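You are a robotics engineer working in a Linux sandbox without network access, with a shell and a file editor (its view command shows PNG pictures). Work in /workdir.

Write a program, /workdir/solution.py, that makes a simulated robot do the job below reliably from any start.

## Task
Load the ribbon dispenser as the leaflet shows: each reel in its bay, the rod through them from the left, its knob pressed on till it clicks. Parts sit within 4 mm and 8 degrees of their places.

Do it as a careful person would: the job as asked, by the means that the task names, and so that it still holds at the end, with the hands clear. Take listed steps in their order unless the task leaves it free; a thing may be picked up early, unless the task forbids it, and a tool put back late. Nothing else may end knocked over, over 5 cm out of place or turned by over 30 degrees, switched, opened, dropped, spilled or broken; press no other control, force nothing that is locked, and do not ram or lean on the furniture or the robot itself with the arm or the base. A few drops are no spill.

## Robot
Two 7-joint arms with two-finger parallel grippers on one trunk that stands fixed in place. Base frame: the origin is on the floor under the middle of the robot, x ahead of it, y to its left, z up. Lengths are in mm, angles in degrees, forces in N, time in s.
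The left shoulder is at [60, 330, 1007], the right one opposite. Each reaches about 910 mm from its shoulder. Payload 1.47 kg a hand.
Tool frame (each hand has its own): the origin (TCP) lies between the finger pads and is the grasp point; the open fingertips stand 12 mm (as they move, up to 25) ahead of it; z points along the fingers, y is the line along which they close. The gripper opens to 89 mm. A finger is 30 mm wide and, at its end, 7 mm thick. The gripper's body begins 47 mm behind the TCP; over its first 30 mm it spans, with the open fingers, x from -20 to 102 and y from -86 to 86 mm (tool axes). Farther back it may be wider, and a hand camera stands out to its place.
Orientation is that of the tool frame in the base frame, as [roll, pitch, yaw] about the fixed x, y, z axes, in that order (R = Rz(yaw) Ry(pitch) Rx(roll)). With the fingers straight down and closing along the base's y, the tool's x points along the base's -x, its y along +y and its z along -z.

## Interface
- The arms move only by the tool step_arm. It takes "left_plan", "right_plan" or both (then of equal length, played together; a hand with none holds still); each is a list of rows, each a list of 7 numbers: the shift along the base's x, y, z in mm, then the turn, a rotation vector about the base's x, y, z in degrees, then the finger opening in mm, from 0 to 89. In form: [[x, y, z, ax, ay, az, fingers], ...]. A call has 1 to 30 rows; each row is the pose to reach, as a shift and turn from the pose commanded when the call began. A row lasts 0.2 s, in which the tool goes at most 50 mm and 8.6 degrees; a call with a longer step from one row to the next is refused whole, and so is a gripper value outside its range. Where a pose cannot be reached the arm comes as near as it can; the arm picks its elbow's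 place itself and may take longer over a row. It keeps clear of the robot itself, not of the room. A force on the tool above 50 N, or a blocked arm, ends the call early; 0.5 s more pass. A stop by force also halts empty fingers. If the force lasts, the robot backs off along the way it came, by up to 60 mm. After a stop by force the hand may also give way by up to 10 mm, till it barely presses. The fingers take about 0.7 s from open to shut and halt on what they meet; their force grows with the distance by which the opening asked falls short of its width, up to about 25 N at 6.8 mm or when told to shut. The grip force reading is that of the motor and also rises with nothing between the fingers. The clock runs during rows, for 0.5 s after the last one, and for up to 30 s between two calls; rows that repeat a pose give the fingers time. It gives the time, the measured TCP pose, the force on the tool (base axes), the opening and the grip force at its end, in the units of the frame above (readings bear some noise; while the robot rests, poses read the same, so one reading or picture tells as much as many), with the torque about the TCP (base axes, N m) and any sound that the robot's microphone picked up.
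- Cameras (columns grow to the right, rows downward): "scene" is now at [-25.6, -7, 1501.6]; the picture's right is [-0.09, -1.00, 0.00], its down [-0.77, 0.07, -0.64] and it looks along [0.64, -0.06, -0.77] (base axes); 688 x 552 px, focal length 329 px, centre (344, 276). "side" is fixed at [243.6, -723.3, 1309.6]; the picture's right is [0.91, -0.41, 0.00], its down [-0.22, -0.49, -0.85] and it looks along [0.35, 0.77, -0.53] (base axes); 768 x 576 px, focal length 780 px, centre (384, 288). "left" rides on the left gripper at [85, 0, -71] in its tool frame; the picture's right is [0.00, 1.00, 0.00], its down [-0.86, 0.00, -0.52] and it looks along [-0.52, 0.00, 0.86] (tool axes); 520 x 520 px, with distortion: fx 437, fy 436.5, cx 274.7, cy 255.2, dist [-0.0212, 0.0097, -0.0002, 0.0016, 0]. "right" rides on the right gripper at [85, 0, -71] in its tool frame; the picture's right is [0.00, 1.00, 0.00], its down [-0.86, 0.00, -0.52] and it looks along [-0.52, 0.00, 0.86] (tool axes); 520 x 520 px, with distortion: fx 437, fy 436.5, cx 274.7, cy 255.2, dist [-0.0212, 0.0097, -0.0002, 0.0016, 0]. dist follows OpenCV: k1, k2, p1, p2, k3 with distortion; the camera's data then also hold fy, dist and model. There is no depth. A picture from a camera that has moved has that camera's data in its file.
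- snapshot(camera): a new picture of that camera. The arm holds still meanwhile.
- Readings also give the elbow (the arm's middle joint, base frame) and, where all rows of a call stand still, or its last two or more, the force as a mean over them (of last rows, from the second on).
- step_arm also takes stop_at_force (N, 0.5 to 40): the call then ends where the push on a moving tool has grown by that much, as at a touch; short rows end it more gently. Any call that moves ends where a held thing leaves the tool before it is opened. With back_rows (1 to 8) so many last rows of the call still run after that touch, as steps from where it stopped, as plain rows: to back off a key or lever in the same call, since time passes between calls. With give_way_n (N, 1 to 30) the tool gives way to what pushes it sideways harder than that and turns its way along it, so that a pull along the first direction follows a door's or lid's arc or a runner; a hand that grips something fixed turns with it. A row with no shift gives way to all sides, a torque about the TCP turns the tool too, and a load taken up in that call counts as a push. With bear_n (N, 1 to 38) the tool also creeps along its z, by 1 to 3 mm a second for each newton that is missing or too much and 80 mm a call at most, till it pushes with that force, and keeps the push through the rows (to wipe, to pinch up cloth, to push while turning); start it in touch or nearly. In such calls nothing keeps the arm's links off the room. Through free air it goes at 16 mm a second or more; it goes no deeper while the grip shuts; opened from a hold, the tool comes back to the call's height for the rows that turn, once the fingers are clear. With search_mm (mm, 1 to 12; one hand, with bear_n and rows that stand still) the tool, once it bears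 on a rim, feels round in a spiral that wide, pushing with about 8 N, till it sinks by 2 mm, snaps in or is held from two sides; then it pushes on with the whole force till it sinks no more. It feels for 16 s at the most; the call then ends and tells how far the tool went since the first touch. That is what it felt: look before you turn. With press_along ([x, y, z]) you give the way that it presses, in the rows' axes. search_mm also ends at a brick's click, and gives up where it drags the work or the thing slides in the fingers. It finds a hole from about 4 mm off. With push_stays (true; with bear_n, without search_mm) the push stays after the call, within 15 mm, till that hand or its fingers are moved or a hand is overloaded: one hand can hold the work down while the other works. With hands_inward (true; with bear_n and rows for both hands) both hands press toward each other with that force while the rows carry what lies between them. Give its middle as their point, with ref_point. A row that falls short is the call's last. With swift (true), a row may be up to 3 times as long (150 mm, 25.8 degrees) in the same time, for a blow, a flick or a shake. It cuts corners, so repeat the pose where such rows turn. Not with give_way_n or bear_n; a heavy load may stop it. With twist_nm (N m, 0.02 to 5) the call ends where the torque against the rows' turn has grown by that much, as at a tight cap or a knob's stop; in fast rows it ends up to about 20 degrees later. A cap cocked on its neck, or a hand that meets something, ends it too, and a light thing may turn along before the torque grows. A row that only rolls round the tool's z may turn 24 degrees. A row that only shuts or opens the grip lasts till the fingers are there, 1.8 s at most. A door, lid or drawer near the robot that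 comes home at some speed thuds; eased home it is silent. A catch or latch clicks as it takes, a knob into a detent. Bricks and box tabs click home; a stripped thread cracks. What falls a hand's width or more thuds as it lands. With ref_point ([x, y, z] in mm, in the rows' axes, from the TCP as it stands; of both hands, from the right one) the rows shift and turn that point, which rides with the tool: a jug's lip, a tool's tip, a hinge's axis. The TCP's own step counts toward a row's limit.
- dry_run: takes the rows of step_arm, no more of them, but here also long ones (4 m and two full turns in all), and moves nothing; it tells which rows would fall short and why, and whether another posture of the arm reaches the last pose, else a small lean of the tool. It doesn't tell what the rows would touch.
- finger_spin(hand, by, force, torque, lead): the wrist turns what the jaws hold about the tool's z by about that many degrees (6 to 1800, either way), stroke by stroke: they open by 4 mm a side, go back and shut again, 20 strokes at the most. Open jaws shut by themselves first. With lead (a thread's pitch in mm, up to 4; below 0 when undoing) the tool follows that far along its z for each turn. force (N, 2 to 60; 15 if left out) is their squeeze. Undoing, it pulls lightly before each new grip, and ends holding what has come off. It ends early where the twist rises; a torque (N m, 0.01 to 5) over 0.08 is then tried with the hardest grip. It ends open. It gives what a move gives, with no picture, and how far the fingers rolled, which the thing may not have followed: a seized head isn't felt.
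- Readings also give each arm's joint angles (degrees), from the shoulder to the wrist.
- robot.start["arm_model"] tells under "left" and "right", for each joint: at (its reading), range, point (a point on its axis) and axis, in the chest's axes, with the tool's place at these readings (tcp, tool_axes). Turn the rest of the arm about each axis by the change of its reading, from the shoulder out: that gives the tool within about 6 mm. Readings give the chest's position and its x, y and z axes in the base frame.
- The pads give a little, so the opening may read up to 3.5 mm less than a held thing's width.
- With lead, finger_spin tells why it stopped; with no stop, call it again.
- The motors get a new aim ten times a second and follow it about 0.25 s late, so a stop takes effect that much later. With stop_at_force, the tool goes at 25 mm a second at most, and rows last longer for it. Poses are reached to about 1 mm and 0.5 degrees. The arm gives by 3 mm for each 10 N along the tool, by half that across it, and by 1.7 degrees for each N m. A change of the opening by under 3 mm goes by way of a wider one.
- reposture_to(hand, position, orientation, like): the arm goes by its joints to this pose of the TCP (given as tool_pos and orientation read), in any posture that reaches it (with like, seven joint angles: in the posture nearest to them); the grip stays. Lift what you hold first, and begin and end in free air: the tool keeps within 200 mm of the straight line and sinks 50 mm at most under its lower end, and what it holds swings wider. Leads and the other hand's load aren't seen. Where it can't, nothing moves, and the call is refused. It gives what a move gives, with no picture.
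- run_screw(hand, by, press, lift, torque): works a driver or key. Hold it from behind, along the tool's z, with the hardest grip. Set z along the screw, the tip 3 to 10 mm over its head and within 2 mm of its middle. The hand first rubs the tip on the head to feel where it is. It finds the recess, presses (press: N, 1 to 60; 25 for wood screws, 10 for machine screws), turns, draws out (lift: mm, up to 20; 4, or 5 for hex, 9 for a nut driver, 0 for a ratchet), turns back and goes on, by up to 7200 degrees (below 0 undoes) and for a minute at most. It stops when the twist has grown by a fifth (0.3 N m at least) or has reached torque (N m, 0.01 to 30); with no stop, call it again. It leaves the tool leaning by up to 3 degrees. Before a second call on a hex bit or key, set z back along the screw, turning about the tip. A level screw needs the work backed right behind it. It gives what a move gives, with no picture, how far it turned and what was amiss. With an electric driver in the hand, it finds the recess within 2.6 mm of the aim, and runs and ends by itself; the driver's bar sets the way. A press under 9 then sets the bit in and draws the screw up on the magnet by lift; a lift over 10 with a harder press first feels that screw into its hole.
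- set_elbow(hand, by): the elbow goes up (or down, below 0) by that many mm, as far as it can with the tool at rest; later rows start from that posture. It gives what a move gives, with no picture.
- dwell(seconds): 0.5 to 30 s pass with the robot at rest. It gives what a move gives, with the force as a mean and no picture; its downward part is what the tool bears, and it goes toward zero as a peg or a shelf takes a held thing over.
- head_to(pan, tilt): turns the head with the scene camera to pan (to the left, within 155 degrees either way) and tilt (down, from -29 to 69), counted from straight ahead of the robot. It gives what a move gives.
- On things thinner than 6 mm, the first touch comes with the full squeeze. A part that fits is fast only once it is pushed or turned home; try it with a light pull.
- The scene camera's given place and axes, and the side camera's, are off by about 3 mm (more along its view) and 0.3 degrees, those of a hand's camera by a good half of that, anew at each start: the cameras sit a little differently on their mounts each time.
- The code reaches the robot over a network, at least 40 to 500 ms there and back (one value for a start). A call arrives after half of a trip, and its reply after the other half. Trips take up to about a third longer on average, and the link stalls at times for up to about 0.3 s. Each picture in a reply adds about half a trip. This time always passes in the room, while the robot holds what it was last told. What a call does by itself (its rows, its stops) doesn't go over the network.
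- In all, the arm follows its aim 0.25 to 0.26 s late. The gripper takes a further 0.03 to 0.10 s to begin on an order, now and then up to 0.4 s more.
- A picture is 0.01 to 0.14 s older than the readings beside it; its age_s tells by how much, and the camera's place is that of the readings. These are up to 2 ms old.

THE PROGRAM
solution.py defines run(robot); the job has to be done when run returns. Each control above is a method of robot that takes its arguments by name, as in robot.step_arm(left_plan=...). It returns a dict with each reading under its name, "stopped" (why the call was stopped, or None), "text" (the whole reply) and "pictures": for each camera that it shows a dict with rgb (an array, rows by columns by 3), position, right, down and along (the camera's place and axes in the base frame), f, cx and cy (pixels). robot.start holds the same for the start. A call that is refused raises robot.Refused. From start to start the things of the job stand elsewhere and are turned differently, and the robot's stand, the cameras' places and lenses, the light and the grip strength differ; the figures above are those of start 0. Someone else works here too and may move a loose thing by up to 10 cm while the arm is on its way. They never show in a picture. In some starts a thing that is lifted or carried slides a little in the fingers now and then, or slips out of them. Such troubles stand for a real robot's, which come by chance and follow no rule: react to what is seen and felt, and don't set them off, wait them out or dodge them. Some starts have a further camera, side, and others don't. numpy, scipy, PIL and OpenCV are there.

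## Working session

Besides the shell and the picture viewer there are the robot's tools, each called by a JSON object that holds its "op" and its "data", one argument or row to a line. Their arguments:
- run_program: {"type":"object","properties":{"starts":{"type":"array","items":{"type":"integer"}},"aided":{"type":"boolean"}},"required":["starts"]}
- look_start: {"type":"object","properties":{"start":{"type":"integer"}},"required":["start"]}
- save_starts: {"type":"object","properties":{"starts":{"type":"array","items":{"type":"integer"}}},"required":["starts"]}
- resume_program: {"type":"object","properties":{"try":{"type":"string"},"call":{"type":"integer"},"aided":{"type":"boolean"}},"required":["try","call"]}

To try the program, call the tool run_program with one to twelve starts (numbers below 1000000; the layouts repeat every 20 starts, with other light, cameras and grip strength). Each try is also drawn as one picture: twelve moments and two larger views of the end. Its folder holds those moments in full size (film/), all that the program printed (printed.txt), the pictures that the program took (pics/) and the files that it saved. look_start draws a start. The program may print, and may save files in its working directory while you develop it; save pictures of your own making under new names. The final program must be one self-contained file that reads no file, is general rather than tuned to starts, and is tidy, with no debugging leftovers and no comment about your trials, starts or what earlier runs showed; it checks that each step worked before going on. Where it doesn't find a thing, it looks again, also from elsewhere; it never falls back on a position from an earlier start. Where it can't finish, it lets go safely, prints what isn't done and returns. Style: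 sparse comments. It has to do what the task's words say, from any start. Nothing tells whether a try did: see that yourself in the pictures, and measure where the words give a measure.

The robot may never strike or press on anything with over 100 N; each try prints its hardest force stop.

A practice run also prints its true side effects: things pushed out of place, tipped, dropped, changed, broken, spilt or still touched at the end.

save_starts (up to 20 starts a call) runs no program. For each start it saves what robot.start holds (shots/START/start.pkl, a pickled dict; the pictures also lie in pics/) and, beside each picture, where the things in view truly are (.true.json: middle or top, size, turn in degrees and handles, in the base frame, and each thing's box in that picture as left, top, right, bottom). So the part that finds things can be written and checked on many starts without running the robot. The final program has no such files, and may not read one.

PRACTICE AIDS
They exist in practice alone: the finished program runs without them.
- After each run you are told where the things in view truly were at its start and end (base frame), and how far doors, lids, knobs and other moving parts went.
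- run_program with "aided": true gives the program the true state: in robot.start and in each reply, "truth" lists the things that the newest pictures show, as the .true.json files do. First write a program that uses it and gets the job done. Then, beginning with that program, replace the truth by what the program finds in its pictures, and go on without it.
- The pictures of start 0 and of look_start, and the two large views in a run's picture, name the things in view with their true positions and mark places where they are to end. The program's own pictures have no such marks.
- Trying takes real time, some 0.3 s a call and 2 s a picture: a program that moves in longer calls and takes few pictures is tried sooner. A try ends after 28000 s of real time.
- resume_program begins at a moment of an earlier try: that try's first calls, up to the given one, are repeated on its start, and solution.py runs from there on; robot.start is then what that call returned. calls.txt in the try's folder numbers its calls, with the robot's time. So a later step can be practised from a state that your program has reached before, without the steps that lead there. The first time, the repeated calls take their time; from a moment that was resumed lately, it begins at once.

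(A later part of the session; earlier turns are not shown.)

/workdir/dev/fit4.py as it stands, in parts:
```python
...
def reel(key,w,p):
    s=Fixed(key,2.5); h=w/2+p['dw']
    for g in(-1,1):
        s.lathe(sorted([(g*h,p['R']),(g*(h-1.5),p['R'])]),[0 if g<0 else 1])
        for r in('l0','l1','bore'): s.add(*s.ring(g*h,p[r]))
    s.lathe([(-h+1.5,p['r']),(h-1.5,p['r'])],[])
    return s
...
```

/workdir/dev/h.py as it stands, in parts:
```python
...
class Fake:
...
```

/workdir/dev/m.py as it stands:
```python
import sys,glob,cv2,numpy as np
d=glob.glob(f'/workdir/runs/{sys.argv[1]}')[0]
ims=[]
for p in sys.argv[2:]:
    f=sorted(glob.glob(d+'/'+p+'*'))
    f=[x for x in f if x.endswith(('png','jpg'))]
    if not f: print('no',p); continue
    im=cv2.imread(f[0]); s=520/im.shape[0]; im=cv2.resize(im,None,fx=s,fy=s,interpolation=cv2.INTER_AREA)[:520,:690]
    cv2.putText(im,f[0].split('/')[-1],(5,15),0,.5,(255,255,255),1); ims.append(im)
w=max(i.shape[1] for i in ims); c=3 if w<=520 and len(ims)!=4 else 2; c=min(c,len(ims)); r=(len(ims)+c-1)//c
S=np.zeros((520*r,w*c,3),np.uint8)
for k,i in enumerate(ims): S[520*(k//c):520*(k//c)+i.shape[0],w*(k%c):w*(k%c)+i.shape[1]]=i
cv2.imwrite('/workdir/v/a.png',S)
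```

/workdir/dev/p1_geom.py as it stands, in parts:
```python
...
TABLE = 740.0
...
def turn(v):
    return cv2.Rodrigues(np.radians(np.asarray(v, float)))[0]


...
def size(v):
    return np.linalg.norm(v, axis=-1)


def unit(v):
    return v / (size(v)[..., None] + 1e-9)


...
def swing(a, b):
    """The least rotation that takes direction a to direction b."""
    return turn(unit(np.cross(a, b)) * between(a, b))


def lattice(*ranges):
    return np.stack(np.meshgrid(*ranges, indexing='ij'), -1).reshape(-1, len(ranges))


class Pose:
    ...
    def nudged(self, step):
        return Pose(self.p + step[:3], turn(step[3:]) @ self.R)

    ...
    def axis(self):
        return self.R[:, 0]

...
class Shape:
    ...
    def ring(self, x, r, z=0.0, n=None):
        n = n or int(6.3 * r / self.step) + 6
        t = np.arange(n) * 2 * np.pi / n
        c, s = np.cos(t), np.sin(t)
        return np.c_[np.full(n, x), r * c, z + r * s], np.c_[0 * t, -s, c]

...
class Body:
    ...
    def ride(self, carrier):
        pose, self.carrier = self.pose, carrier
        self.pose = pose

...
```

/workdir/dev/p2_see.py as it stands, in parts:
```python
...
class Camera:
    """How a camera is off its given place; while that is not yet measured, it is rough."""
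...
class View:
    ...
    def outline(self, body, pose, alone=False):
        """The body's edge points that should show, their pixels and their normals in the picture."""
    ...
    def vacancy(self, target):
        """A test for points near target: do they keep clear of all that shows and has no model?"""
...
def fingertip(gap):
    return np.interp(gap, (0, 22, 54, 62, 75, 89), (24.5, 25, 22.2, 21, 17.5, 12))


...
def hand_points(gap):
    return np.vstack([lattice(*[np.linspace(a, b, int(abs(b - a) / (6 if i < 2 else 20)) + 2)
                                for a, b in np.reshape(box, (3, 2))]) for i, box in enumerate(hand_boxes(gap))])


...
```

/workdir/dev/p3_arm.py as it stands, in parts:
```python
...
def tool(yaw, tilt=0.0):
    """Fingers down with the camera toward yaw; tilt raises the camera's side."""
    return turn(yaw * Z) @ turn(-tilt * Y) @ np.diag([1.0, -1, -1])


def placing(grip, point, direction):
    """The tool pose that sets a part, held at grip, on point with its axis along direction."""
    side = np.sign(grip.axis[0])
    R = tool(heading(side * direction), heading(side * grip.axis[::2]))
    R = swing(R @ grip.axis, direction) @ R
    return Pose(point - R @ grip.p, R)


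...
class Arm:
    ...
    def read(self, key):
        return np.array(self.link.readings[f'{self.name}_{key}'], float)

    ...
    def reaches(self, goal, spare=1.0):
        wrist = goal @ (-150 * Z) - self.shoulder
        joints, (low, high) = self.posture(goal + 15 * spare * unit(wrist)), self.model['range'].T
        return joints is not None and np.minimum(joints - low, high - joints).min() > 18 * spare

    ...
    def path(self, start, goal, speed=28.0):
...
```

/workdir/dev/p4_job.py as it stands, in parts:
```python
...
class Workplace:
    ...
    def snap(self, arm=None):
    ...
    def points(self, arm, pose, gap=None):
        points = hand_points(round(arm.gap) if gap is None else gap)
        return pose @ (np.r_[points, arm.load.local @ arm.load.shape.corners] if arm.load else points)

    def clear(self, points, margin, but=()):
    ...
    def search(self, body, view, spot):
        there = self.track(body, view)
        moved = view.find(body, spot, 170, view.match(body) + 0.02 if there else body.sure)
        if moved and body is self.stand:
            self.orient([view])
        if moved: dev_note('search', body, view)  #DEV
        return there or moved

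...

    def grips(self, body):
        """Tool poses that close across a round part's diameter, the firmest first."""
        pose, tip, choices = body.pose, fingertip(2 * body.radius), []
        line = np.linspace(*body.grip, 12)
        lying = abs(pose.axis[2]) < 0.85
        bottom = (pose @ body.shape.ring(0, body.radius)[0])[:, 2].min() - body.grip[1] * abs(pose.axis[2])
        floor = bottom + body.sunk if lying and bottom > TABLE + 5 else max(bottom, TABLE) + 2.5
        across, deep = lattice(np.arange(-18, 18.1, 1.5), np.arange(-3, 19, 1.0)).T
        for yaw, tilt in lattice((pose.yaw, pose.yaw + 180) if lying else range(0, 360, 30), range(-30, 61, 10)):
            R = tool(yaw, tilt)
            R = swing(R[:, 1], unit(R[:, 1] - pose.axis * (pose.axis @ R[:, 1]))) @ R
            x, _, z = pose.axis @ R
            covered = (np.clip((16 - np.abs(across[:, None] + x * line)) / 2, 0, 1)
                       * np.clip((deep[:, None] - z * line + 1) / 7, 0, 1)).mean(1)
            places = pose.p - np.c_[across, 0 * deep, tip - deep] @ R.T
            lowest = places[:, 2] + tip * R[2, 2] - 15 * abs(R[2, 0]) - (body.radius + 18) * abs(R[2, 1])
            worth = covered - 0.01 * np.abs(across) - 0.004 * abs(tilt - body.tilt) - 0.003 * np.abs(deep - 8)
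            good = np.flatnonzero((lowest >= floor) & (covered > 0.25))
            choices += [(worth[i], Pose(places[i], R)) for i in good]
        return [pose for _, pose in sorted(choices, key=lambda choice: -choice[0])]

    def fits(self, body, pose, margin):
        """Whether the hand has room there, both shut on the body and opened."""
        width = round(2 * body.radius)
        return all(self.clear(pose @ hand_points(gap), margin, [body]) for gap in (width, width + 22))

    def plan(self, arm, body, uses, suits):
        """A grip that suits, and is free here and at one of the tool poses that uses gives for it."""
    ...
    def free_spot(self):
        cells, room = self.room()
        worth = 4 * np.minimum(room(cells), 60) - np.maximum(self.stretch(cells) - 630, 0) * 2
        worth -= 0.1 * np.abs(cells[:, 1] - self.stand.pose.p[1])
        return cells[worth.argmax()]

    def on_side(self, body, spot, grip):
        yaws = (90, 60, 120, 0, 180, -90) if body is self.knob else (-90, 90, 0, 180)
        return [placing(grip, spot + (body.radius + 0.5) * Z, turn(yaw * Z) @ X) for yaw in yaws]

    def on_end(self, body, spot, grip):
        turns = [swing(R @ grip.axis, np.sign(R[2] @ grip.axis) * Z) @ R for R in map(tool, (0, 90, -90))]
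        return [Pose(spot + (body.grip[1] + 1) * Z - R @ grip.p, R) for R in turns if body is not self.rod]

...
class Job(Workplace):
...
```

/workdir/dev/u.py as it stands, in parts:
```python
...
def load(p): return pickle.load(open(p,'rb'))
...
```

```bash
cd /workdir; ls runs/011_start3 | grep '^o2[0-2]'; awk '/^  +278 /{f=1} f' runs/011_start4/log.txt | grep -v 'reel' | head -44 | cut -c1-210
```

```text
o201_068_track_rod.jpg
o201_069_verify_rod.jpg
o209_070_search_knob.jpg
o212_071_track_knob.jpg
o212_072_hole_knob.jpg
o215_room.png
o220_073_track_knob.jpg
o220_074_pick_knob.jpg
o220_075_pick_knob.jpg
o227_076_track_knob.jpg
  278 606.4 right n15 [ 37.8  78.3 -25.2   6.7  -1.6 -42.3  89. ]  -> [524.4, -70.3, 913.8] F [0.06, 0.19, -0.01] gap 88.7 J [ 27 133 119]  
  280 None snapshot right {'taken': ''} cpu 529
track stand [619.02  -4.68 740.  ] yaw -90.01 pitch -0.00 match [0.58]  ([619.0, -5.0, 774.0], -90.0, 0)
  281 609.2 left n4 [ 0.5 -0.7  4.7  2.2  0.  -0.2  0. ]  -> [619.7, 212.7, 863.1] F [0.1, -0.01, -0.36] gap 22.0 J [ -4 100 -78]  
  282 612.0 left n11 [ -0.2   0.5 -54.4   0.    0.    0.    0. ] 6 -> [619.1, 213.9, 809.8] F [-0.2, 0.1, -0.5] gap 22.0 J [ -5 102 -79]  
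  284 None snapshot left {'taken': ''} cpu 529
  286 None snapshot right {'taken': ''} cpu 529
track rod [618.81 206.84 792.52] yaw -89.94 pitch -0.32 match [0.63] ('local', array([ 7.61,  0.08, 17.15]), array([57.28, -0.15, -1.48])) ([619.0, 143.0, 790.0], 113.0, 92)
track stand [618.92  -4.55 740.  ] yaw -89.98 pitch -0.00 match [0.58]  ([619.0, -5.0, 774.0], -90.0, 0)
rod rod [629.53 234.77 782.61] yaw -74.11 pitch -16.69 match [0.08 0.69] ('local', array([-20.02, -10.64,  27.88]), array([ 53.25, -15.19,  14.71])) ([619.0, 143.0, 790.0], 113.0, 92)
TROUBLE the views of the rod disagree
  287 616.5 left n3 [-0.2  0.2  1.1 -0.   0.1  0.1  0. ]  -> [619.0, 214.0, 810.9] F [0.04, -0.5, -0.95] gap 22.0 J [ -5 102 -79]  
  288 617.8 right n3 [-0.2  0.7 -0.   0.   0.   0.3 89. ]  -> [524.3, -69.3, 913.9] F [0.08, 0.29, 0.06] gap 88.7 J [ 28 133 120]  
  289 619.7 left n7 [ 0.   0.  94.2  0.   0.  -0.   0. ]  -> [618.2, 212.2, 902.9] F [0.17, -0.03, -0.51] gap 22.0 J [ -5  97 -78]  
  290 624.5 left n20 [-268.6  217.   126.5   -1.7   -0.6   20.1    0. ]  -> [349.2, 429.5, 1032.6] F [-0.13, -0.06, -0.75] gap 22.0 J [-17 137 -78]  
  291 631.2 right n30 [ 41.8  53.8 -13.3 -18.1 -15.3 147.8  89. ]  -> [566.4, -14.1, 899.9] F [0.4, 0.6, -0.6] gap 88.7 J [32 67 17]  
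  292 637.0 right n26 [ 29.5  37.9  -9.4  14.   -3.1 104.9  89. ]  -> [595.6, 22.4, 889.9] F [0.28, -0.02, -0.13] gap 88.7 J [ 51  74 -77]  
  294 None snapshot right {'taken': ''} cpu 530
track stand [618.87  -4.43 740.  ] yaw -89.95 pitch 0.00 match [0.48]  ([619.0, -5.0, 774.0], -90.0, 0)
  295 645.4 right n22 [-245.6 -452.4  139.5    0.9    0.   -59.9   89. ]  -> [349.4, -431.3, 1030.8] F [-0.13, -0.07, 0.15] gap 88.7 J [  26  136 -106]  
  296 646.8 reposture_to   cpu 533
  298 None snapshot scene {'taken': ''} cpu 533
  300 None snapshot left {'taken': ''} cpu 533
track rod [ 356.16  450.56 1005.76] yaw -54.10 pitch -19.76 match [0.09] ('local', array([-17.43, -13.86,  26.75]), array([ 51.96, -14.74,  19.12])) ([373.0, 363.0, 1014.0], 172.0, 90)
  301 655.7 left n28 [ 179.  -498.4 -153.1  -15.8   -0.6  -35.2    0. ]  -> [530.2, -66.0, 878.9] F [-0.15, 0.24, -0.72] gap 21.8 J [  6  95 -78]  
  302 659.5 left n16 [ -0.8  -1.3 -79.8   0.    0.    0.    0. ] 6 -> [528.3, -68.0, 798.4] F [-0.2, -0.6, -1.2] gap 21.8 J [  7  98 -80]  
  303 661.3 left n6 [  0.   0. -11.   0.   0.   0.   0.] 3.0 -> [528.0, -68.0, 787.5] F [0.2, 0.0, -1.0] gap 21.8 J [  7  98 -81]  
  304 664.7 left n14 [ 0.  0. -8.  0.  0.  0.  0.] 1.8 -> [528.7, -69.0, 779.5] F [0.0, 0.2, -0.7] gap 21.8 J [  8  98 -81]  
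  305 666.1 left n3 [ 0.  0.  0.  0.  0.  0. 42.]  -> [528.7, -70.1, 779.5] F [0.03, -0.11, -0.24] gap 42.4 J [  8  98 -81]  {'heard': 'thud'}
  306 667.9 left n6 [ 0.   0.  81.7 -0.  -0.   0.  42. ]  -> [526.9, -69.3, 861.7] F [0.1, 0.24, 0.34] gap 42.4 J [  6  96 -78]  
  307 670.7 left n10 [ -8.7 -18.   25.7  14.5  -7.8 -24.6  89. ]  -> [519.8, -87.7, 887.5] F [-0.05, 0.01, 0.08] gap 88.5 J [  4  84 -85]  
  309 None snapshot left {'taken': ''} cpu 533
track rod [539.99 -61.78 743.42] yaw -89.74 pitch 2.11 match [0.04]  ([413.0, -53.0, 8.0], 138.0, 93)
  310 684.1 left n23 [-169.4  517.3  142.6   -0.8    0.3   59.9   89. ]  -> [349.0, 432.2, 1030.2] F [-0.23, 0.31, -0.02] gap 88.5 J [-21 137 -76]  
  311 685.5 reposture_to   cpu 540
  313 None snapshot scene {'taken': ''} cpu 540
  314 692.1 left n20 [-118.3 -460.1 -142.6    0.6    0.4   20.    89. ]  -> [231.5, -28.7, 887.2] F [0.32, -0.39, 0.03] gap 88.5 J [ 76 136 -14]  
  316 None snapshot left {'taken': ''} cpu 541
track rod [542.1  -60.33 747.31] yaw -89.92 pitch -0.04 match [0.]  ([413.0, -53.0, 8.0], 138.0, 93)
  317 705.8 left n20 [118.4 459.5 142.8  -0.8  -0.4 -19.9  89. ]  -> [347.2, 428.9, 1027.8] F [0.03, 0.13, -0.01] gap 88.5 J [  0 138 -89]  
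  318 712.6 right n30 [  24.    66.2 -126.9    0.4    1.  -170.    89. ]  -> [374.0, -362.8, 903.0] F [0.1, 0.5, 1.0] gap 88.7 J [ 44 151  70]  
  319 715.0 right n9 [  2.8   7.8 -15.    0.1  -0.  -20.1  89. ]  -> [377.1, -356.1, 888.2] F [-0.18, -0.1, 0.26] gap 88.7 J [ 50 152  88]  
  321 None snapshot right {'taken': ''} cpu 549
track rod [537.05 -59.5  743.17] yaw -87.45 pitch 0.75 match [0.05]  ([413.0, -53.0, 8.0], 138.0, 93)
```

```bash
cd /workdir; awk '/^  +20[5-9] /{f=1} f' runs/011_start3/log.txt | head -34 | cut -c1-210; python dev/m.py 011_start3 o212_072 o215_room o220_074 o227_; grep -n 'cpu' runs/011_start4/log.txt | awk '{c=$NF; if (c-p>8) print; p=c}' | cut -c1-100
```

```text
  206 None snapshot scene {'taken': ''} cpu 49
  207 447.0 left n19 [ 373.2 -203.  -145.5    0.8   -0.3  -59.9   89. ]  -> [723.5, 224.1, 883.3] F [0.3, 0.15, -0.23] gap 88.4 J [   2   65 -120]  
  209 None snapshot left {'taken': ''} cpu 49
search knob [734.36 253.02 763.15] yaw 111.60 pitch -0.96 match [0.63]  ([734.0, 253.0, 764.0], -71.0, 90)
  210 453.0 left n14 [ 14.4  15.6 -29.4  -2.    0.3  61.5  89. ]  -> [737.0, 240.2, 855.3] F [-0.35, -0.05, -0.22] gap 88.4 J [ -9  62 -65]  
  212 None snapshot left {'taken': ''} cpu 50
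track knob [734.08 252.24 764.79] yaw 111.85 pitch -1.14 match [0.66]  ([734.0, 253.0, 764.0], -71.0, 90)
hole -0.13 knob [733.97 252.51 764.25] yaw 111.83 pitch -1.08 match [0.66]  ([734.0, 253.0, 764.0], -71.0, 90)
  213 460.6 left n19 [-387.5  189.5  174.9    1.1    0.5   -1.5   89. ]  -> [349.2, 431.4, 1031.6] F [-0.12, -0.38, 0.03] gap 88.4 J [-19 137 -78]  
  215 None snapshot scene {'taken': ''} cpu 52
  216 469.6 left n30 [ 359.6 -173.  -170.1   -0.     0.1  168.5   44. ]  -> [709.3, 257.1, 858.9] F [0.0, -0.8, -0.2] gap 43.9 J [-10  74 101]  
  217 471.7 left n7 [ 28.1 -13.5 -13.3  -0.   -0.   13.2  44. ]  -> [737.1, 244.9, 847.5] F [0.16, -0.43, -0.04] gap 43.9 J [-12  61 114]  
  218 473.2 left n4 [  0.1  -0.4 -15.2   0.    0.    0.   44. ] 6 -> [738.2, 242.8, 832.0] F [0.1, -0.3, -0.1] gap 43.9 J [-12  62 114]  
  220 None snapshot left {'taken': ''} cpu 53
track knob [733.91 253.02 764.75] yaw 112.06 pitch -0.15 match [0.7]  ([734.0, 253.0, 764.0], -71.0, 90)
pick knob [734.05 252.65 764.02] yaw 111.92 pitch -0.42 match [0.68 0.62]  ([734.0, 253.0, 764.0], -71.0, 90)
  221 476.6 left n3 [  0.1   0.1 -16.2   0.2  -0.    0.3  44. ]  -> [738.7, 243.4, 816.7] F [0.03, 0.2, 0.02] gap 43.9 J [-12  62 115]  
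  222 479.1 left n9 [ -1.3   0.9 -32.7   0.    0.    0.   44. ] 4 -> [736.5, 245.3, 782.4] F [-0.1, 0.1, 0.0] gap 43.9 J [-12  64 114]  
  223 480.2 left n2 [ 0.6 -0.7  1.1 -0.1 -0.   0.  44. ]  -> [737.6, 244.0, 783.6] F [-0.5, 0.4, 0.1] gap 43.9 J [-12  64 114]  
  224 481.9 left n3 [0. 0. 0. 0. 0. 0. 0.]  -> [737.5, 243.9, 784.0] F [0.05, 0.26, -0.12] gap 22.0 J [-12  64 114]  
  225 483.9 left n7 [ 0.   0.  81.3  0.   0.   0.   0. ]  -> [738.0, 242.8, 864.8] F [0.06, -0.22, -0.04] gap 22.0 J [-12  59 115]  
  227 None snapshot left {'taken': ''} cpu 54
track knob [734.69 251.4  845.7 ] yaw 111.83 pitch -0.04 match [0.71] ('local', array([ 9.19,  0.14, 19.22]), array([57.3 ,  0.07,  0.14])) ([735.0, 251.0, 845.0], -164.0, 90)
TROUBLE there is no place to put the knob down
  228 487.0 left n3 [ 0.3 -0.6 -0.5  0.1  0.  -0.   0. ]  -> [738.1, 242.7, 863.9] F [0.17, 0.06, -0.13] gap 22.0 J [-12  59 115]  
  229 488.3 right n3 [-0.6 -0.6 -0.4 -0.   0.1 -0.1 89. ]  -> [348.9, -432.2, 1029.4] F [-0.29, 0.27, -0.15] gap 88.7 J [ -3 137 -88]  
  230 495.3 left n30 [-359.9  173.6  153.1   -0.1    0.1 -168.7    0. ]  -> [377.2, 416.7, 1020.0] F [-0.3, 0.2, -0.1] gap 22.0 J [-15 135 -64]  
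  231 497.4 left n7 [-28.1  13.6  12.    0.    0.  -13.2   0. ]  -> [351.0, 430.8, 1030.3] F [-0.07, -0.36, 0.08] gap 22.0 J [-18 137 -78]  
  232 502.6 right n22 [ 261.5  457.2 -137.9   -0.8   -0.3   60.1   89. ]  -> [612.0, 25.9, 891.6] F [0.29, 0.15, 0.01] gap 88.7 J [ 21  70 -89]  
  234 None snapshot right {'taken': ''} cpu 54
track stand [633.54  -0.02 740.  ] yaw -90.15 pitch 0.00 match [0.43]  ([634.0, -1.0, 774.0], -90.0, 0)
track red reel [633.3   33.68 790.26] yaw -90.17 pitch 0.32 match [0.6] ('local', array([-33.69,  -0.33,  50.26]), array([57.29, -0.02,  0.32])) ([633.0, 33.0, 789.0], -5.0, 90)
verify 0.3 red reel [633.3   33.68 790.26] yaw -90.17 pitch 0.32 match [0.6] ('local', array([-33.69,  -0.33,  50.26]), array([57.29, -0.02,  0.32])) ([633.0, 33.0, 789.0], -5.0, 90)
track pink reel [633.61   2.76 789.6 ] yaw -90.33 pitch 0.43 match [0.68] ('local', array([-2.78,  0.06, 49.6 ]), array([57.29, -0.18,  0.43])) ([633.0, 3.0, 789.0], -180.0, 90)
79:  75 None snapshot scene {'taken': ''} cpu 170
82:  79 None snapshot right {'taken': ''} cpu 317
103:  100 None snapshot left {'taken': ''} cpu 499
354:  325 None snapshot scene {'taken': ''} cpu 558
360:  332 None snapshot left {'taken': ''} cpu 567
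374:  344 None snapshot right {'taken': ''} cpu 588
508:  465 None snapshot right {'taken': ''} cpu 762
512:  469 None snapshot right {'taken': ''} cpu 772
516:  473 None snapshot left {'taken': ''} cpu 781
520:  477 None snapshot left {'taken': ''} cpu 790
524:  480 1325.7 reposture_to   cpu 799
531:  488 None snapshot right {'taken': ''} cpu 809
569:  521 None snapshot left {'taken': ''} cpu 855
573:  524 1493.4 reposture_to   cpu 864
636:  584 None snapshot left {'taken': ''} cpu 945
```

View /workdir/v/a.png

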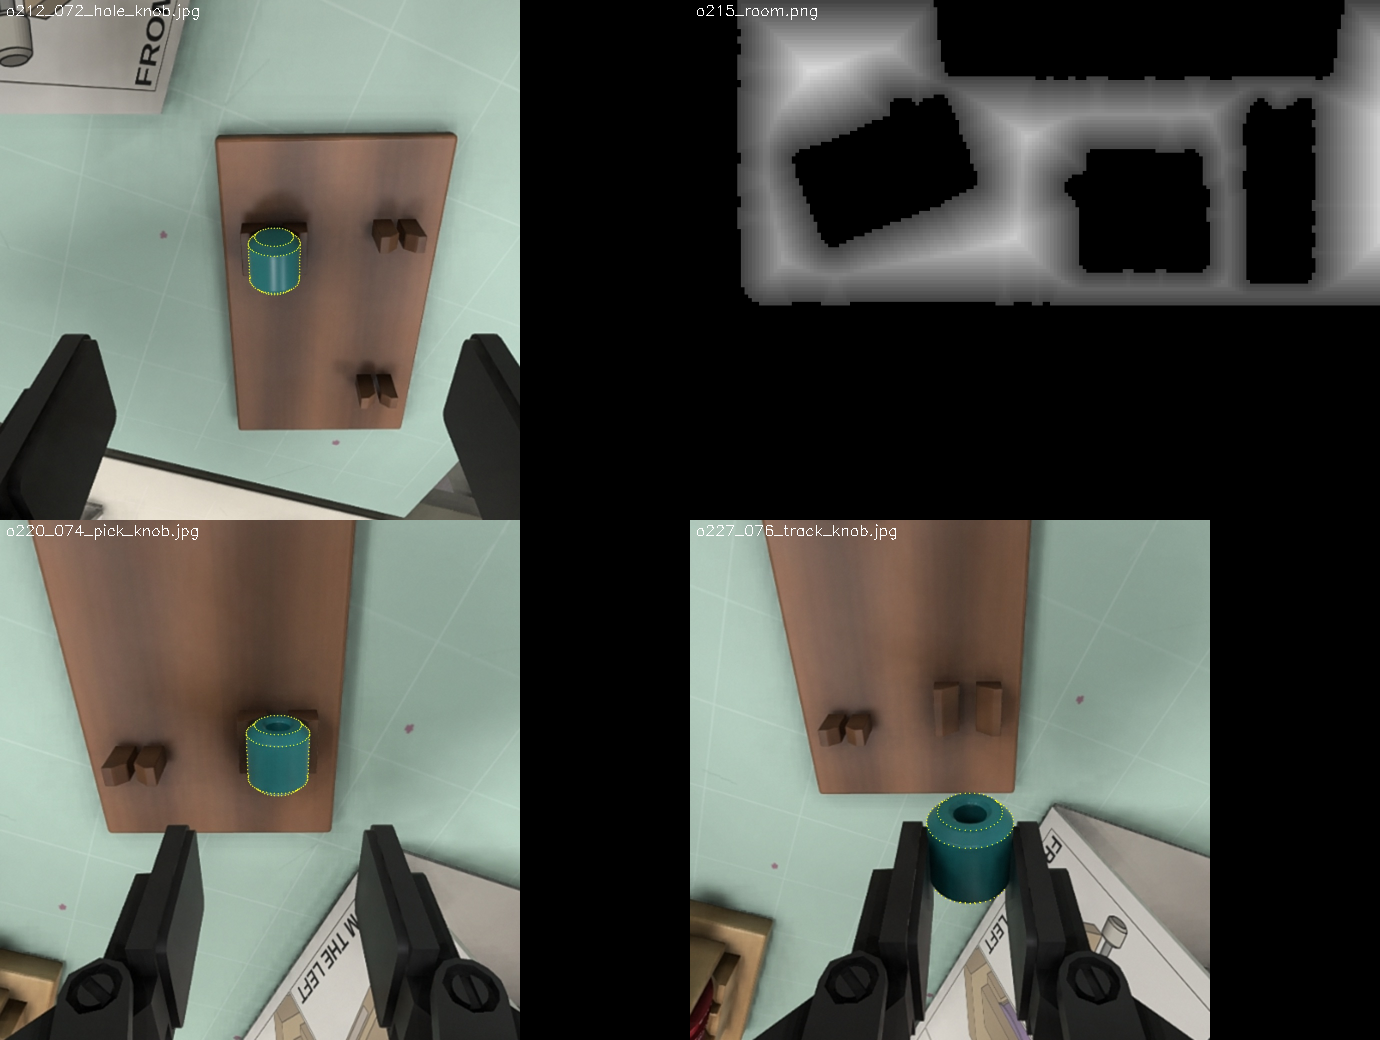

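```bash
cd /workdir; cat dev/h.py; cat dev/t8.py | head -40; grep -n 'leaflet' runs/011_start3/log.txt | head -3; ls runs/011_start3/pics | head -8; ls runs/011_start3 | grep read | head -50 | tr '\n' ' '; head -c 600 runs/011_start3/calls.txt
```

```text
import sys; sys.path.insert(0,'/workdir/dev')
import os; os.chdir('/workdir/v')
import builtins, pickle, json, time
import numpy as np
for n in ('dev_call','dev_note','dev_print','dev_image','dev_trouble'): setattr(builtins,n,lambda *a,**k:None)
from p4_job import *
np.set_printoptions(suppress=True,linewidth=200,precision=1)
class Fake:
    class Refused(Exception): pass
    def __init__(s,n): s.start=pickle.load(open(f'/workdir/shots/{n}/start.pkl','rb'))
    def snapshot(s,camera): return s.start
def things(n):
    T={}
    for cam in('scene','left','right','side'):
        try:
            for t in json.load(open(f'/workdir/shots/{n}/pics/000_{cam}.true.json'))['things']: T[t['name']+(str(t['size'][2]) if 'reel' in t['name'] else '')]=t
        except FileNotFoundError: pass
    return list(T.values())
def world(n):
    from tu import truth
    j=Job(Fake(n)); T=things(n)
    for b in j.bodies: b.local=truth(T,b)
    v=j.snap.__func__
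    hands=[(hand_shape(a.gap,10),a.pose) for a in j.arms]
    p=j.link.readings['pictures']['scene']; j.overview=View(p,Camera(),camera_pose(p),j.bodies,hands)
    if not j.leaflet.local: j.overview.find_leaflet(j.leaflet,j.stand.pose.p+150*X)
    return j
from h import *
import glob,u
def runview(j,run,call,cam):
    d=glob.glob(f'/workdir/runs/{run}')[0]
    r=json.load(open(f'{d}/read{call:03d}.json'))
    return r
print(open('/workdir/runs/010_start4/calls.txt').read().splitlines()[95:100]); print(sorted(os.listdir('/workdir/runs/010_start4/pics'))[20:50])
7:leaflet leaflet [817.53   1.03 740.  ] yaw -89.94 pitch -0.00 match [0.72]  
000_left.json
000_left.png
000_right.json
000_right.png
000_scene.json
000_scene.png
000_side.json
000_side.png
read007.json read010.json read013.json read016.json read021.json read024.json read039.json read042.json read045.json read050.json read053.json read056.json read063.json read068.json read079.json read082.json read085.json read088.json read096.json read100.json read112.json read115.json read118.json read122.json read130.json read135.json read147.json read150.json read153.json read157.json read165.json read169.json read173.json read175.json read183.json read186.json read189.json read193.json read197.json read201.json read206.json read209.json read212.json read215.json read220.json read227.json read234.json read237.json read239.json read244.json 1 0.2 s snapshot
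2 0.4 s snapshot
3 5.8 s reposture_to
4 8.7 s reposture_to
5 10.0 s head_to
6 11.2 s dwell
7 11.4 s snapshot
8 18.3 s step_arm
9 19.4 s dwell
10 19.6 s snapshot
11 28.2 s step_arm
12 29.4 s dwell
13 29.5 s snapshot
14 36.7 s step_arm
15 37.9 s dwell
16 38.1 s snapshot
17 47.0 s step_arm
18 48.7 s step_arm
19 50.4 s reposture_to
20 51.5 s dwell
21 51.7 s snapshot
22 57.2 s step_arm
23 58.4 s dwell
24 58.6 s snapshot
25 60.5 s step_arm
26 62.9 s step_arm
27 64.6 s step_arm
28 71.3 s step_arm
29 75.6 s step_arm
30 77.7 s step_arm
31 78.9 s dwell
32 80.5 s step_arm
33 82.2 s step_
```

```bash
cd /workdir; ls runs/011_start3/pics/*.png | wc -l; grep -c snapshot runs/011_start3/calls.txt; ls runs/011_start3/pics/*.png | sed 's/.*\///' | tr '\n' ' ' | cut -c1-900; echo; cat runs/011_start3/pics/$(ls runs/011_start3/pics | grep json | tail -1) | head -c 700; echo; for s in 1 2 3 4; do stat -c '%w %y' runs/011_start$s/film.png runs/011_start$s/pics/000_left.png runs/011_start$s/log.txt; done
```

```text
73
69
000_left.png 000_right.png 000_scene.png 000_side.png 001_left.png 002_right.png 009_scene.png 013_left.png 017_left.png 021_left.png 027_scene.png 031_left.png 051_right.png 055_right.png 059_right.png 065_scene.png 068_right.png 072_right.png 080_right.png 086_right.png 099_right.png 103_scene.png 106_right.png 110_right.png 119_right.png 123_right.png 137_right.png 140_scene.png 143_right.png 148_right.png 157_right.png 162_right.png 175_right.png 179_scene.png 182_left.png 187_left.png 195_left.png 200_right.png 204_left.png 206_right.png 215_right.png 218_right.png 221_right.png 225_right.png 230_right.png 234_right.png 240_scene.png 243_left.png 246_left.png 249_scene.png 254_left.png 261_left.png 269_right.png 273_scene.png 275_left.png 280_right.png 283_scene.png 285_left.png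 289_scene.png 291_left.png 296_right.png 299_scene.png 301_left.png 306_right.png 309_scene.png 311_left.

{"position": [379.5, 350.3, 1102.1], "right": [-0.9374, -0.3483, 0.0007], "down": [-0.2979, 0.8026, 0.5168], "along": [-0.1806, 0.4843, -0.856], "f": 437.0, "cx": 274.7, "cy": 255.2, "fy": 436.5, "dist": [-0.0212, 0.0097, -0.0002, 0.0016, 0], "model": "radial", "age_s": 0.042}
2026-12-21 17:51:27.164910156 +0000 1970-01-01 00:00:00.000000000 +0000
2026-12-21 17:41:13.623829858 +0000 1970-01-01 00:00:00.000000000 +0000
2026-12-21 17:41:14.820889052 +0000 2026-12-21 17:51:14.720909727 +0000
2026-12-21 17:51:16.980909805 +0000 1970-01-01 00:00:00.000000000 +0000
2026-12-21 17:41:13.768018723 +0000 1970-01-01 00:00:00.000000000 +0000
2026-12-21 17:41:14.820889052 +0000 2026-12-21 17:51:03.080909326 +0000
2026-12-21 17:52:21.628912033 +0000 1970-01-01 00:00:00.000000000 +0000
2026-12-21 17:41:14.405689988 +0000 1970-01-01 00:00:00.000000000 +0000
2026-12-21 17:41:14.992889058 +0000 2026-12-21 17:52:09.140911602 +0000
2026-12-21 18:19:38.357323368 +0000 1970-01-01 00:00:00.000000000 +0000
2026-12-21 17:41:15.763843233 +0000 1970-01-01 00:00:00.000000000 +0000
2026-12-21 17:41:16.408889106 +0000 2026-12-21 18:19:00.929322078 +0000
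```

```bash
cd /workdir; cat >> dev/h.py <<'EOF'

import glob,re
def shot(run,call):
    d=glob.glob(f'/workdir/runs/{run}')[0]
    snaps=[int(l.split()[0]) for l in open(d+'/calls.txt') if 'snapshot' in l]
    f=[x for x in sorted(glob.glob(d+'/pics/*.png')) if not os.path.basename(x).startswith('000')][snaps.index(call)]
    p=json.load(open(f[:-3]+'json')); p['rgb']=cv2.imread(f)[...,::-1].copy()
    return p,json.load(open(f'{d}/read{call:03d}.json'))
def logged(run,call):
    """job with the state that the log shows at that call"""
    d=glob.glob(f'/workdir/runs/{run}')[0]
    j=Job(Fake(int(d.split('start')[1])%20)); num=lambda s:np.array(s.split(),float)
    order=[]
    for l in open(d+'/log.txt'):
        if l.startswith('  '):
            if int(l.split()[0])>call: break
            if 'snapshot' in l: cam=l.split()[3]
            continue
        m=re.search(r'(stand|red reel|pink reel|purple reel|rod|knob|leaflet) \[([^\]]*)\] yaw (\S+) pitch (\S+) match \[([^\]]*)\](.*)',l)
        if not m: continue
        if l.startswith('calibrate'):
            a=getattr(j,cam); a.camera=Camera(); a.camera.error=Pose().nudged(num(l[l.index('[')+1:l.index(']')]))
        b=[b for b in j.bodies if b.name==m[1]][0]
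        if num(m[5]).min()<0.33: continue
        b.carrier=None; b.local=Pose(num(m[2]),turn(float(m[3])*Z)@turn(-float(m[4])*Y))
        if l.startswith('verify'): b.ride(j.stand)
    return j
def replay(j,run,call,arm=None):
    p,r=shot(run,call); rd=dict(r['read']); rd['pictures']={arm.name if arm else 'scene':p}
    j.link.robot.dwell=lambda seconds:rd; j.link.robot.snapshot=lambda camera:rd
    j.link.readings=rd
    for a in j.arms: a.aim=a.pose
    return j.snap(arm)
def show(v,*bodies,name='a'):
    im=cv2.resize(v.rgb.astype(np.uint8),None,fx=2,fy=2,interpolation=cv2.INTER_CUBIC)
    for b in bodies:
        for q in v.outline(b,b.pose)[1]: cv2.circle(im,tuple(np.round(q*2+.5).astype(int).tolist()),1,(255,255,0),-1)
    cv2.imwrite(f'/workdir/v/{name}.png',im[...,::-1])
EOF
cat > dev/t9.py <<'EOF'
from h import *
run='011_start3'; j=logged(run,227)
v=replay(j,run,215); j.overview=v; j.survey=lambda:None
spot=j.free_spot(); print(spot, j.stand.pose.p)
v=replay(j,run,227,j.left); arm=j.left; body=j.knob; body.ride(arm); arm.load=body
for pose in j.on_side(body, spot, body.local) + j.on_end(body, spot, body.local):
    print(pose.p, arm.reaches(pose, 0.5), j.fits(body, pose, 0), j.clear(j.points(arm, pose + 10 * Z), 2), j.points(arm,pose)[:,2].min())
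EOF
python dev/t9.py
```

```text
[582.   0. 740.] [633.2  -0.7 740. ]
[581.9  -9.2 770.7] True False False 740.500000000004
[577.3  -7.9 770.7] True False False 740.500000000004
[586.5  -8.1 770.7] True False False 740.500000000004
[572.8   0.1 770.7] True True False 740.500000000004
[591.2  -0.1 770.7] True False False 740.500000000004
[582.1   9.2 770.7] True False False 740.500000000004
[601.2   0.1 761.2] False False False 659.3427663901646
[581.9  19.2 761.2] True False False 659.3427663901646
[582.1 -19.2 761.2] False False False 659.3427663901646
```

```bash
cd /workdir; awk '/^  +5[6-9] /{f=1} f' runs/011_start4/log.txt | head -75 | cut -c1-200; ls runs/011_start4 | grep '^o0[6-9]\|^o10'| tr '\n' ' '
```

```text
  56 130.0 right n9 [  4.8  -1.3 -31.7   0.    0.    0.   76. ] 4 -> [628.3, -265.8, 791.0] F [0.0, -0.8, 0.2] gap 75.7 J [-21 114   0]  
  57 131.6 right n3 [0. 0. 0. 0. 0. 0. 0.]  -> [628.0, -265.8, 790.8] F [-0.13, -0.14, -0.18] gap 53.6 J [-21 114   0]  
  58 133.6 right n7 [ 0.   0.  84.6  0.   0.  -0.   0. ]  -> [629.1, -266.1, 876.4] F [-0.09, 0.12, -0.2] gap 53.6 J [-25 111   4]  
  59 136.8 right n21 [-10.4 291.8  -9.6  -0.2   0.4  94.    0. ]  -> [618.9, -53.6, 877.2] F [-0.8, 0.8, -0.7] gap 0.0 J [ -6  94 -48] stopped in row 14 (right hand): the held thing left the tool; the
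  61 139.7 right n3 [ 0.  0.  0.  0.  0.  0. 73.]  -> [619.7, -55.7, 876.9] F [0.13, 0.1, 0.19] gap 73.1 J [ -6  94 -47]  
TROUBLE the red reel slipped out of the fingers
  62 140.9 left n3 [-0.4  0.1  0.2 -0.  -0.   0.1 89. ]  -> [350.0, 430.0, 1030.2] F [0.13, -0.02, -0.26] gap 88.6 J [  1 137 -90]  
  63 142.1 right n3 [ 0.8 -2.1 -0.3 -0.  -0.1 -0.3 73. ]  -> [620.8, -57.9, 877.0] F [-0.1, 0.03, -0.08] gap 73.1 J [ -6  94 -47]  
  64 146.3 right n17 [-24.4  77.5  14.3 -10.9  -1.1  65.1  89. ]  -> [595.7, 19.9, 891.1] F [-0.24, -0.21, 0.16] gap 88.6 J [  5  77 -94]  
  66 None snapshot right {'taken': ''} cpu 16
track stand [618.47  -4.73 740.  ] yaw -90.07 pitch -0.00 match [0.55]  ([619.0, -5.0, 774.0], -90.0, 0)
  67 151.2 right n4 [  2.5 -46.5  10.    0.1   0.1   0.3  89. ]  -> [599.0, -26.8, 902.3] F [-0.13, -0.1, 0.09] gap 88.6 J [  5  84 -98]  
  69 None snapshot right {'taken': ''} cpu 18
track red reel [621.87 -53.37 789.14] yaw -120.59 pitch 2.74 match [0.06]  ([567.0, -174.0, 749.0], 44.0, 0)
search red reel [ 566.39 -173.25  749.9 ] yaw 71.19 pitch -89.42 match [0.7]  ([567.0, -174.0, 749.0], 44.0, 0)
  70 156.2 right n7 [ -55.4 -120.1   -0.6    0.1    0.1    0.    89. ]  -> [541.2, -144.8, 901.3] F [0.17, -0.39, -0.12] gap 88.6 J [   4  113 -107]  
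  72 None snapshot right {'taken': ''} cpu 20
track red reel [ 566.42 -173.28  750.13] yaw 110.34 pitch -89.39 match [0.72]  ([567.0, -174.0, 749.0], 44.0, 0)
  73 191.2 right n16 [-192.2 -284.5  128.8    0.9    0.   -59.9   89. ]  -> [349.7, -430.2, 1030.5] F [-0.17, -0.17, -0.43] gap 88.6 J [-14 137 -81]  
  75 None snapshot scene {'taken': ''} cpu 170
  76 226.2 right n16 [ 217.8  257.9 -182.8    0.2    0.5   -9.8   76. ]  -> [569.8, -172.7, 848.2] F [0.15, 0.2, 0.24] gap 76.1 J [  4 111 -43]  
  77 228.2 right n7 [ -1.1   0.2 -33.5   0.    0.    0.   76. ] 6 -> [567.4, -172.9, 813.8] F [0.6, 0.3, 0.4] gap 76.1 J [  4 113 -42]  
  79 None snapshot right {'taken': ''} cpu 317
track red reel [ 566.81 -173.8   749.87] yaw 47.82 pitch -89.75 match [0.69]  ([567.0, -174.0, 749.0], 44.0, 0)
pick red reel [ 566.73 -173.78  749.67] yaw 50.38 pitch -89.76 match [0.67 0.68]  ([567.0, -174.0, 749.0], 44.0, 0)
  80 231.2 right n3 [ -0.9  -1.5 -16.5  -0.3  -0.5  -0.2  76. ]  -> [567.7, -174.9, 797.0] F [0.36, 0.35, -0.49] gap 76.1 J [  3 114 -41]  
  81 233.4 right n8 [ -1.    1.1 -31.1   0.    0.    0.   76. ] 4 -> [566.0, -174.2, 765.9] F [0.6, 0.4, 0.4] gap 76.1 J [  3 115 -41]  
  82 235.0 right n3 [0. 0. 0. 0. 0. 0. 0.]  -> [565.8, -174.1, 765.9] F [0.05, 0.02, 0.08] gap 53.6 J [  3 115 -41]  
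  83 236.9 right n7 [ 0.  0. 94.  0. -0. -0.  0.]  -> [566.1, -174.7, 859.8] F [0.08, 0.27, -0.07] gap 53.6 J [  4 112 -42]  
  85 None snapshot right {'taken': ''} cpu 318
track red reel [ 566.13 -173.83  843.69] yaw 10.10 pitch -89.90 match [0.65] ('local', array([ 0.79, -0.44, 16.  ]), array([ 0.17, -0.02, 57.3 ])) ([566.0, -174.0, 843.0], 44.0, 0)
  86 241.9 right n14 [-24.9 169.5  -0.1   0.    0.1 -59.9   0. ]  -> [541.1, -5.0, 858.3] F [0.26, 0.1, -0.39] gap 52.7 J [ 0 98 34]  
  87 245.8 right n16 [  0.1   0.3 -78.1   0.    0.    0.    0. ] 6 -> [540.4, -3.5, 782.2] F [-0.8, -0.3, -1.1] gap 52.7 J [  0 101  34]  
  88 247.5 right n6 [  0.   0. -11.   0.   0.   0.   0.] 3.0 -> [540.4, -3.3, 771.2] F [0.1, -0.2, 0.2] gap 52.7 J [  0 101  35]  
  89 250.1 right n14 [ 0.  0. -8.  0.  0.  0.  0.] 1.8 -> [540.8, -3.9, 766.0] F [-0.1, -0.4, 0.1] gap 52.7 J [  0 101  34] stopped in row 10 (right hand): the force on the tool changed by as much as 
  91 252.6 right n3 [ 0.  0.  0.  0.  0.  0. 73.]  -> [540.8, -3.9, 766.0] F [0.09, 0.15, -0.14] gap 73.3 J [  0 101  34]  
  92 254.4 right n6 [ 0.   0.  87.1  0.   0.   0.  73. ]  -> [540.3, -3.5, 853.0] F [-0.25, -0.22, 0.09] gap 73.3 J [ 0 98 35]  
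  93 260.6 right n27 [-22.2  27.2  48.1  -0.9   0.6 130.1  89. ]  -> [519.4, 24.4, 900.9] F [-0.14, -0.26, -0.06] gap 88.8 J [ 23  95 -84]  
  95 None snapshot right {'taken': ''} cpu 318
track red reel [540.67  -3.21 749.8 ] yaw 118.68 pitch -89.30 match [0.73]  ([541.0, -4.0, 749.0], -11.0, 0)
  96 296.4 right n20 [-168.9 -453.9  129.     1.    -0.   -60.    89. ]  -> [349.2, -431.1, 1032.9] F [-0.16, 0.0, -0.07] gap 88.8 J [ -6 137 -86]  
  97 302.0 left n25 [ 169.8 -433.9 -180.2    9.9   -6.1 -109.8   76. ]  -> [520.1, -3.8, 850.6] F [0.16, 0.41, -0.13] gap 75.8 J [  26  110 -125]  
  98 304.0 left n7 [ -0.2  -0.1 -33.9   0.    0.    0.   76. ] 6 -> [519.6, -3.5, 816.6] F [0.1, 0.2, -0.3] gap 75.8 J [  24  111 -123]  
  100 None snapshot left {'taken': ''} cpu 499
track red reel [540.    -3.56 750.37] yaw 167.23 pitch -89.60 match [0.64]  ([541.0, -4.0, 749.0], -11.0, 0)
pick red reel [540.76  -3.47 749.6 ] yaw 93.76 pitch -89.84 match [0.6  0.72]  ([541.0, -4.0, 749.0], -11.0, 0)
  101 309.4 left n3 [  3.    0.3 -16.9  -0.4  -0.1  -0.   76. ]  -> [522.3, -3.1, 798.9] F [0.15, -0.19, -0.35] gap 75.8 J [  23  112 -121]  
  102 311.6 left n8 [  6.1  -0.4 -31.    0.    0.    0.   76. ] 4 -> [528.7, -3.9, 768.3] F [0.1, -0.7, -0.3] gap 75.8 J [  21  110 -120]  
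  103 313.1 left n3 [0. 0. 0. 0. 0. 0. 0.]  -> [528.7, -3.8, 768.1] F [-0.07, -0.08, 0.12] gap 52.8 J [  21  110 -120]  
  104 315.1 left n7 [ 0.   0.  94.4 -0.  -0.  -0.   0. ]  -> [528.9, -3.9, 864.2] F [-0.08, -0.02, -0.08] gap 52.8 J [  27  108 -126]  
  105 321.9 left n30 [ 84.6  49.2  29.7 -62.   67.5  67.7   0. ]  -> [611.9, 45.0, 893.1] F [0.0, -0.9, -0.3] gap 52.8 J [  43   98 -128]  
  106 323.7 left n6 [ 5.1  3.   1.8 -5.1  0.2  5.1  0. ]  -> [618.1, 48.4, 894.9] F [-0.08, -0.59, -0.29] gap 52.8 J [  45  101 -132]  
  107 325.7 left n7 [  0.2  -0.  -30.4   0.    0.    0.    0. ] 6 -> [617.8, 48.9, 863.7] F [0.2, -0.1, 0.2] gap 52.8 J [  44  100 -135]  
  109 None snapshot left {'taken': ''} cpu 502
track red reel [617.62  31.28 851.76] yaw -90.13 pitch 0.34 match [0.69] ('local', array([-8.53,  0.11, 19.62]), array([10.39, -0.07, 56.35])) ([618.0, 30.0, 851.0], -1.0, 90)
track stand [618.78  -4.5  740.  ] yaw -89.83 pitch -0.00 match [0.57]  ([619.0, -5.0, 774.0], -90.0, 0)
  110 328.4 left n3 [  0.3  -2.8 -12.1   0.3  -0.    0.2   0. ]  -> [618.3, 46.2, 851.6] F [-0.56, 0.07, -0.58] gap 52.8 J [  44  100 -136]  
  111 331.0 left n10 [  0.   0. -27.   0.   0.   0.   0.] 3 -> [617.0, 45.5, 824.8] F [-0.3, 0.0, -0.7] gap 52.8 J [  42   98 -138]  
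  113 None snapshot left {'taken': ''} cpu 503
track red reel [617.15  27.74 813.14] yaw -89.65 pitch -0.27 match [0.67] ('local', array([-8.6 ,  0.02, 19.58]), array([10.28, -0.15, 56.37])) ([617.0, 26.0, 813.0], 3.0, 90)
track stand [618.63  -4.71 740.  ] yaw -89.86 pitch 0.00 match [0.6]  ([619.0, -5.0, 774.0], -90.0, 0)
  114 333.6 left n2 [ 1.   1.5 -1.2 -0.2  0.  -0.1  0. ]  -> [619.2, 47.5, 824.2] F [0.1, -0.1, -0.5] gap 52.8 J [  42   98 -138]  
  115 335.6 left n7 [ 0.  0. -3.  0.  0.  0.  0.] 2.5 -> [620.0, 48.4, 821.4] F [0.7, 0.2, -0.6] gap 52.8 J [  42   97 -138]  
  116 336.6 left n2 [-1.  -0.6 -0.6  0.   0.1 -0.   0. ]  -> [618.8, 47.4, 821.4] F [-0.2, 0.1, -0.3] gap 52.8 J [  42   97 -138]  
  117 337.6 left n2 [-0.2  0.1 -0.6  0.   0.1 -0.   0. ]  -> [619.0, 46.6, 820.7] F [0.0, 1.7, 1.9] gap 52.8 J [  42   97 -138]  
  118 338.6 left n2 [-0.3  0.7 -0.2  0.   0.1 -0.   0. ]  -> [618.7, 46.7, 820.6] F [0.5, -0.2, 3.3] gap 52.8 J [  42   97 -138]  
  119 339.5 left n2 [-0.1  0.6 -0.1  0.2  0.1  0.   0. ]  -> [618.0, 47.2, 820.7] F [2.1, -0.2, 2.9] gap 52.8 J [  42   98 -138]  
  120 340.5 left n2 [ 0.4  0.3 -0.2 -0.  -0.2 -0.   0. ]  -> [617.9, 47.4, 820.6] F [0.5, -1.9, 3.5] gap 52.8 J [  42   97 -138]  
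  121 341.9 left n8 [ 0.   0.  -3.5  0.   0.   0.   0. ] 2.5 -> [617.9, 47.4, 820.6] F [0.0, -0.8, 2.5] gap 52.8 J [  42   98 -138] stopped in row 4 (left hand): the force on the tool changed by as mu
  123 344.6 left n5 [ 0.7  0.2 43.9  0.  -0.2 -0.   0. ]  -> [618.3, 49.7, 864.8] F [0.21, -0.31, 0.13] gap 52.8 J [  44  100 -135]  
  125 None snapshot left {'taken': ''} cpu 503
track red reel [618.23  32.06 852.69] yaw -89.78 pitch -0.06 match [0.69] ('local', array([-8.63,  0.14, 19.52]), array([10.28, -0.13, 56.37])) ([618.0, 30.0, 852.0], 1.0, 90)
track stand [618.58  -4.34 740.  ] yaw -89.80 pitch -0.00 match [0.58]  ([619.0, -5.0, 774.0], -90.0, 0)
  126 347.3 left n3 [  0.2  -3.  -12.1  -0.    0.1   0.1   0. ]  -> [618.6, 45.8, 853.7] F [0.02, -0.15, -0.46] gap 52.8 J [  44   99 -136]  
  127 348.4 left n2 [-0.  -0.1 -0.8 -0.   0.1 -0.   0. ]  -> [619.8, 45.6, 851.6] F [0.2, 0.1, 0.3] gap 52.8 J [  44   99 -136]  
o066_018_track_stand.jpg o069_019_track_red.jpg o069_020_search_red.jpg o072_021_track_red.jpg o075_room.png o079_022_track_red.jpg o079_023_pick_red.jpg o079_024_pick_red.jpg o085_025_track_red.jpg o095_026_track_red.jpg o100_027_track_red.jpg o100_028_pick_red.jpg o100_029_pick_red.jpg o109_030_track_red.jpg o109_031_track_stand.jpg 
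```

```bash
cd /workdir; python - <<'EOF'
import re
p='dev/p4_job.py'; s=open(p).read()

# thin the grips
old=s[s.index("    def grips(self, body):"):s.index("    def fits(self, body, pose, margin):")]
new='''    def grips(self, body):
        """Tool poses that close across a round part's diameter, the firmest first."""
        pose, tip, choices = body.pose, fingertip(2 * body.radius), []
        line = np.linspace(*body.grip, 12)
        lying = abs(pose.axis[2]) < 0.85
        bottom = (pose @ body.shape.ring(0, body.radius)[0])[:, 2].min() - body.grip[1] * abs(pose.axis[2])
        floor = bottom + body.sunk if lying and bottom > TABLE + 5 else max(bottom, TABLE) + 2.5
        across, deep = lattice(np.arange(-18, 18.1, 1.5), np.arange(-3, 19, 1.0)).T
        for yaw, tilt in lattice((pose.yaw, pose.yaw + 180) if lying else range(0, 360, 30), range(-30, 61, 10)):
            R = tool(yaw, tilt)
            R = swing(R[:, 1], unit(R[:, 1] - pose.axis * (pose.axis @ R[:, 1]))) @ R
            x, _, z = pose.axis @ R
            covered = (np.clip((16 - np.abs(across[:, None] + x * line)) / 2, 0, 1)
                       * np.clip((deep[:, None] - z * line + 1) / 7, 0, 1)).mean(1)
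            places = pose.p - np.c_[across, 0 * deep, tip - deep] @ R.T
            lowest = places[:, 2] + tip * R[2, 2] - 15 * abs(R[2, 0]) - (body.radius + 18) * abs(R[2, 1])
            worth = covered - 0.01 * np.abs(across) - 0.004 * abs(tilt - body.tilt) - 0.003 * np.abs(deep - 8)
            good = np.flatnonzero((lowest >= floor) & (covered > 0.25))
            while len(good):
                best = good[worth[good].argmax()]
                choices.append((worth[best], Pose(places[best], R)))
                good = good[size(places[good] - places[best]) > (2.5 if lying else 6)]
        return [pose for _, pose in sorted(choices, key=lambda choice: -choice[0])]

'''
s=s.replace(old,new)
open(p,'w').write(s)
EOF
cat > dev/t9.py <<'EOF'
from h import *
import cProfile,pstats
run='011_start4'; j=logged(run,72)
v=replay(j,run,72,j.right); reel=j.reels[0]; stand=j.stand
def seats(grip):
    return [placing(grip, stand.pose @ reel.place.p + Z, side * np.sign(grip.axis[0]) * stand.pose.axis) for side in (-1, 1)]
print(len(j.grips(reel)))
vacant=v.vacancy(reel)
def prom(pose): return all(vacant(pose @ (hand_points(76) - back * Z)) for back in (0, 25, 48))
pr=cProfile.Profile(); pr.enable()
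for a in j.arms: p=j.plan(a,reel,seats,prom); print(a.name,p and (p.p,p.R))
pr.disable(); pstats.Stats(pr).sort_stats('cumtime').print_stats(12)
EOF
python dev/t9.py | cut -c1-150
```

```text
691
left None
right None
         3121851 function calls (3071362 primitive calls) in 10.186 seconds

   Ordered by: cumulative time
   List reduced from 200 to 12 due to restriction <12>

   ncalls  tottime  percall  cumtime  percall filename:lineno(function)
        2    0.007    0.004   10.186    5.093 /workdir/dev/p4_job.py:244(plan)
     1075    0.002    0.000    6.325    0.006 {built-in method builtins.all}
      883    0.007    0.000    6.188    0.007 /workdir/dev/t9.py:9(prom)
     1992    0.038    0.000    6.179    0.003 /workdir/dev/t9.py:9(<genexpr>)
     1109    0.092    0.000    6.098    0.005 /workdir/dev/p2_see.py:118(vacant)
     3327    0.326    0.000    5.966    0.002 /workdir/dev/p2_see.py:111(bare)
    16635    3.255    0.000    4.568    0.000 /workdir/dev/p1_geom.py:156(hides)
     1540    0.020    0.000    3.574    0.002 /workdir/dev/p4_job.py:248(reaches)
      434    0.012    0.000    3.524    0.008 /workdir/dev/p3_arm.py:89(reaches)
      434    0.189    0.000    3.492    0.008 /workdir/dev/p3_arm.py:73(posture)
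     3806    0.356    0.000    1.355    0.000 /workdir/dev/p3_arm.py:64(forward)
   216598    1.237    0.000    1.237    0.000 {method 'reduce' of 'numpy.ufunc' objects}
```

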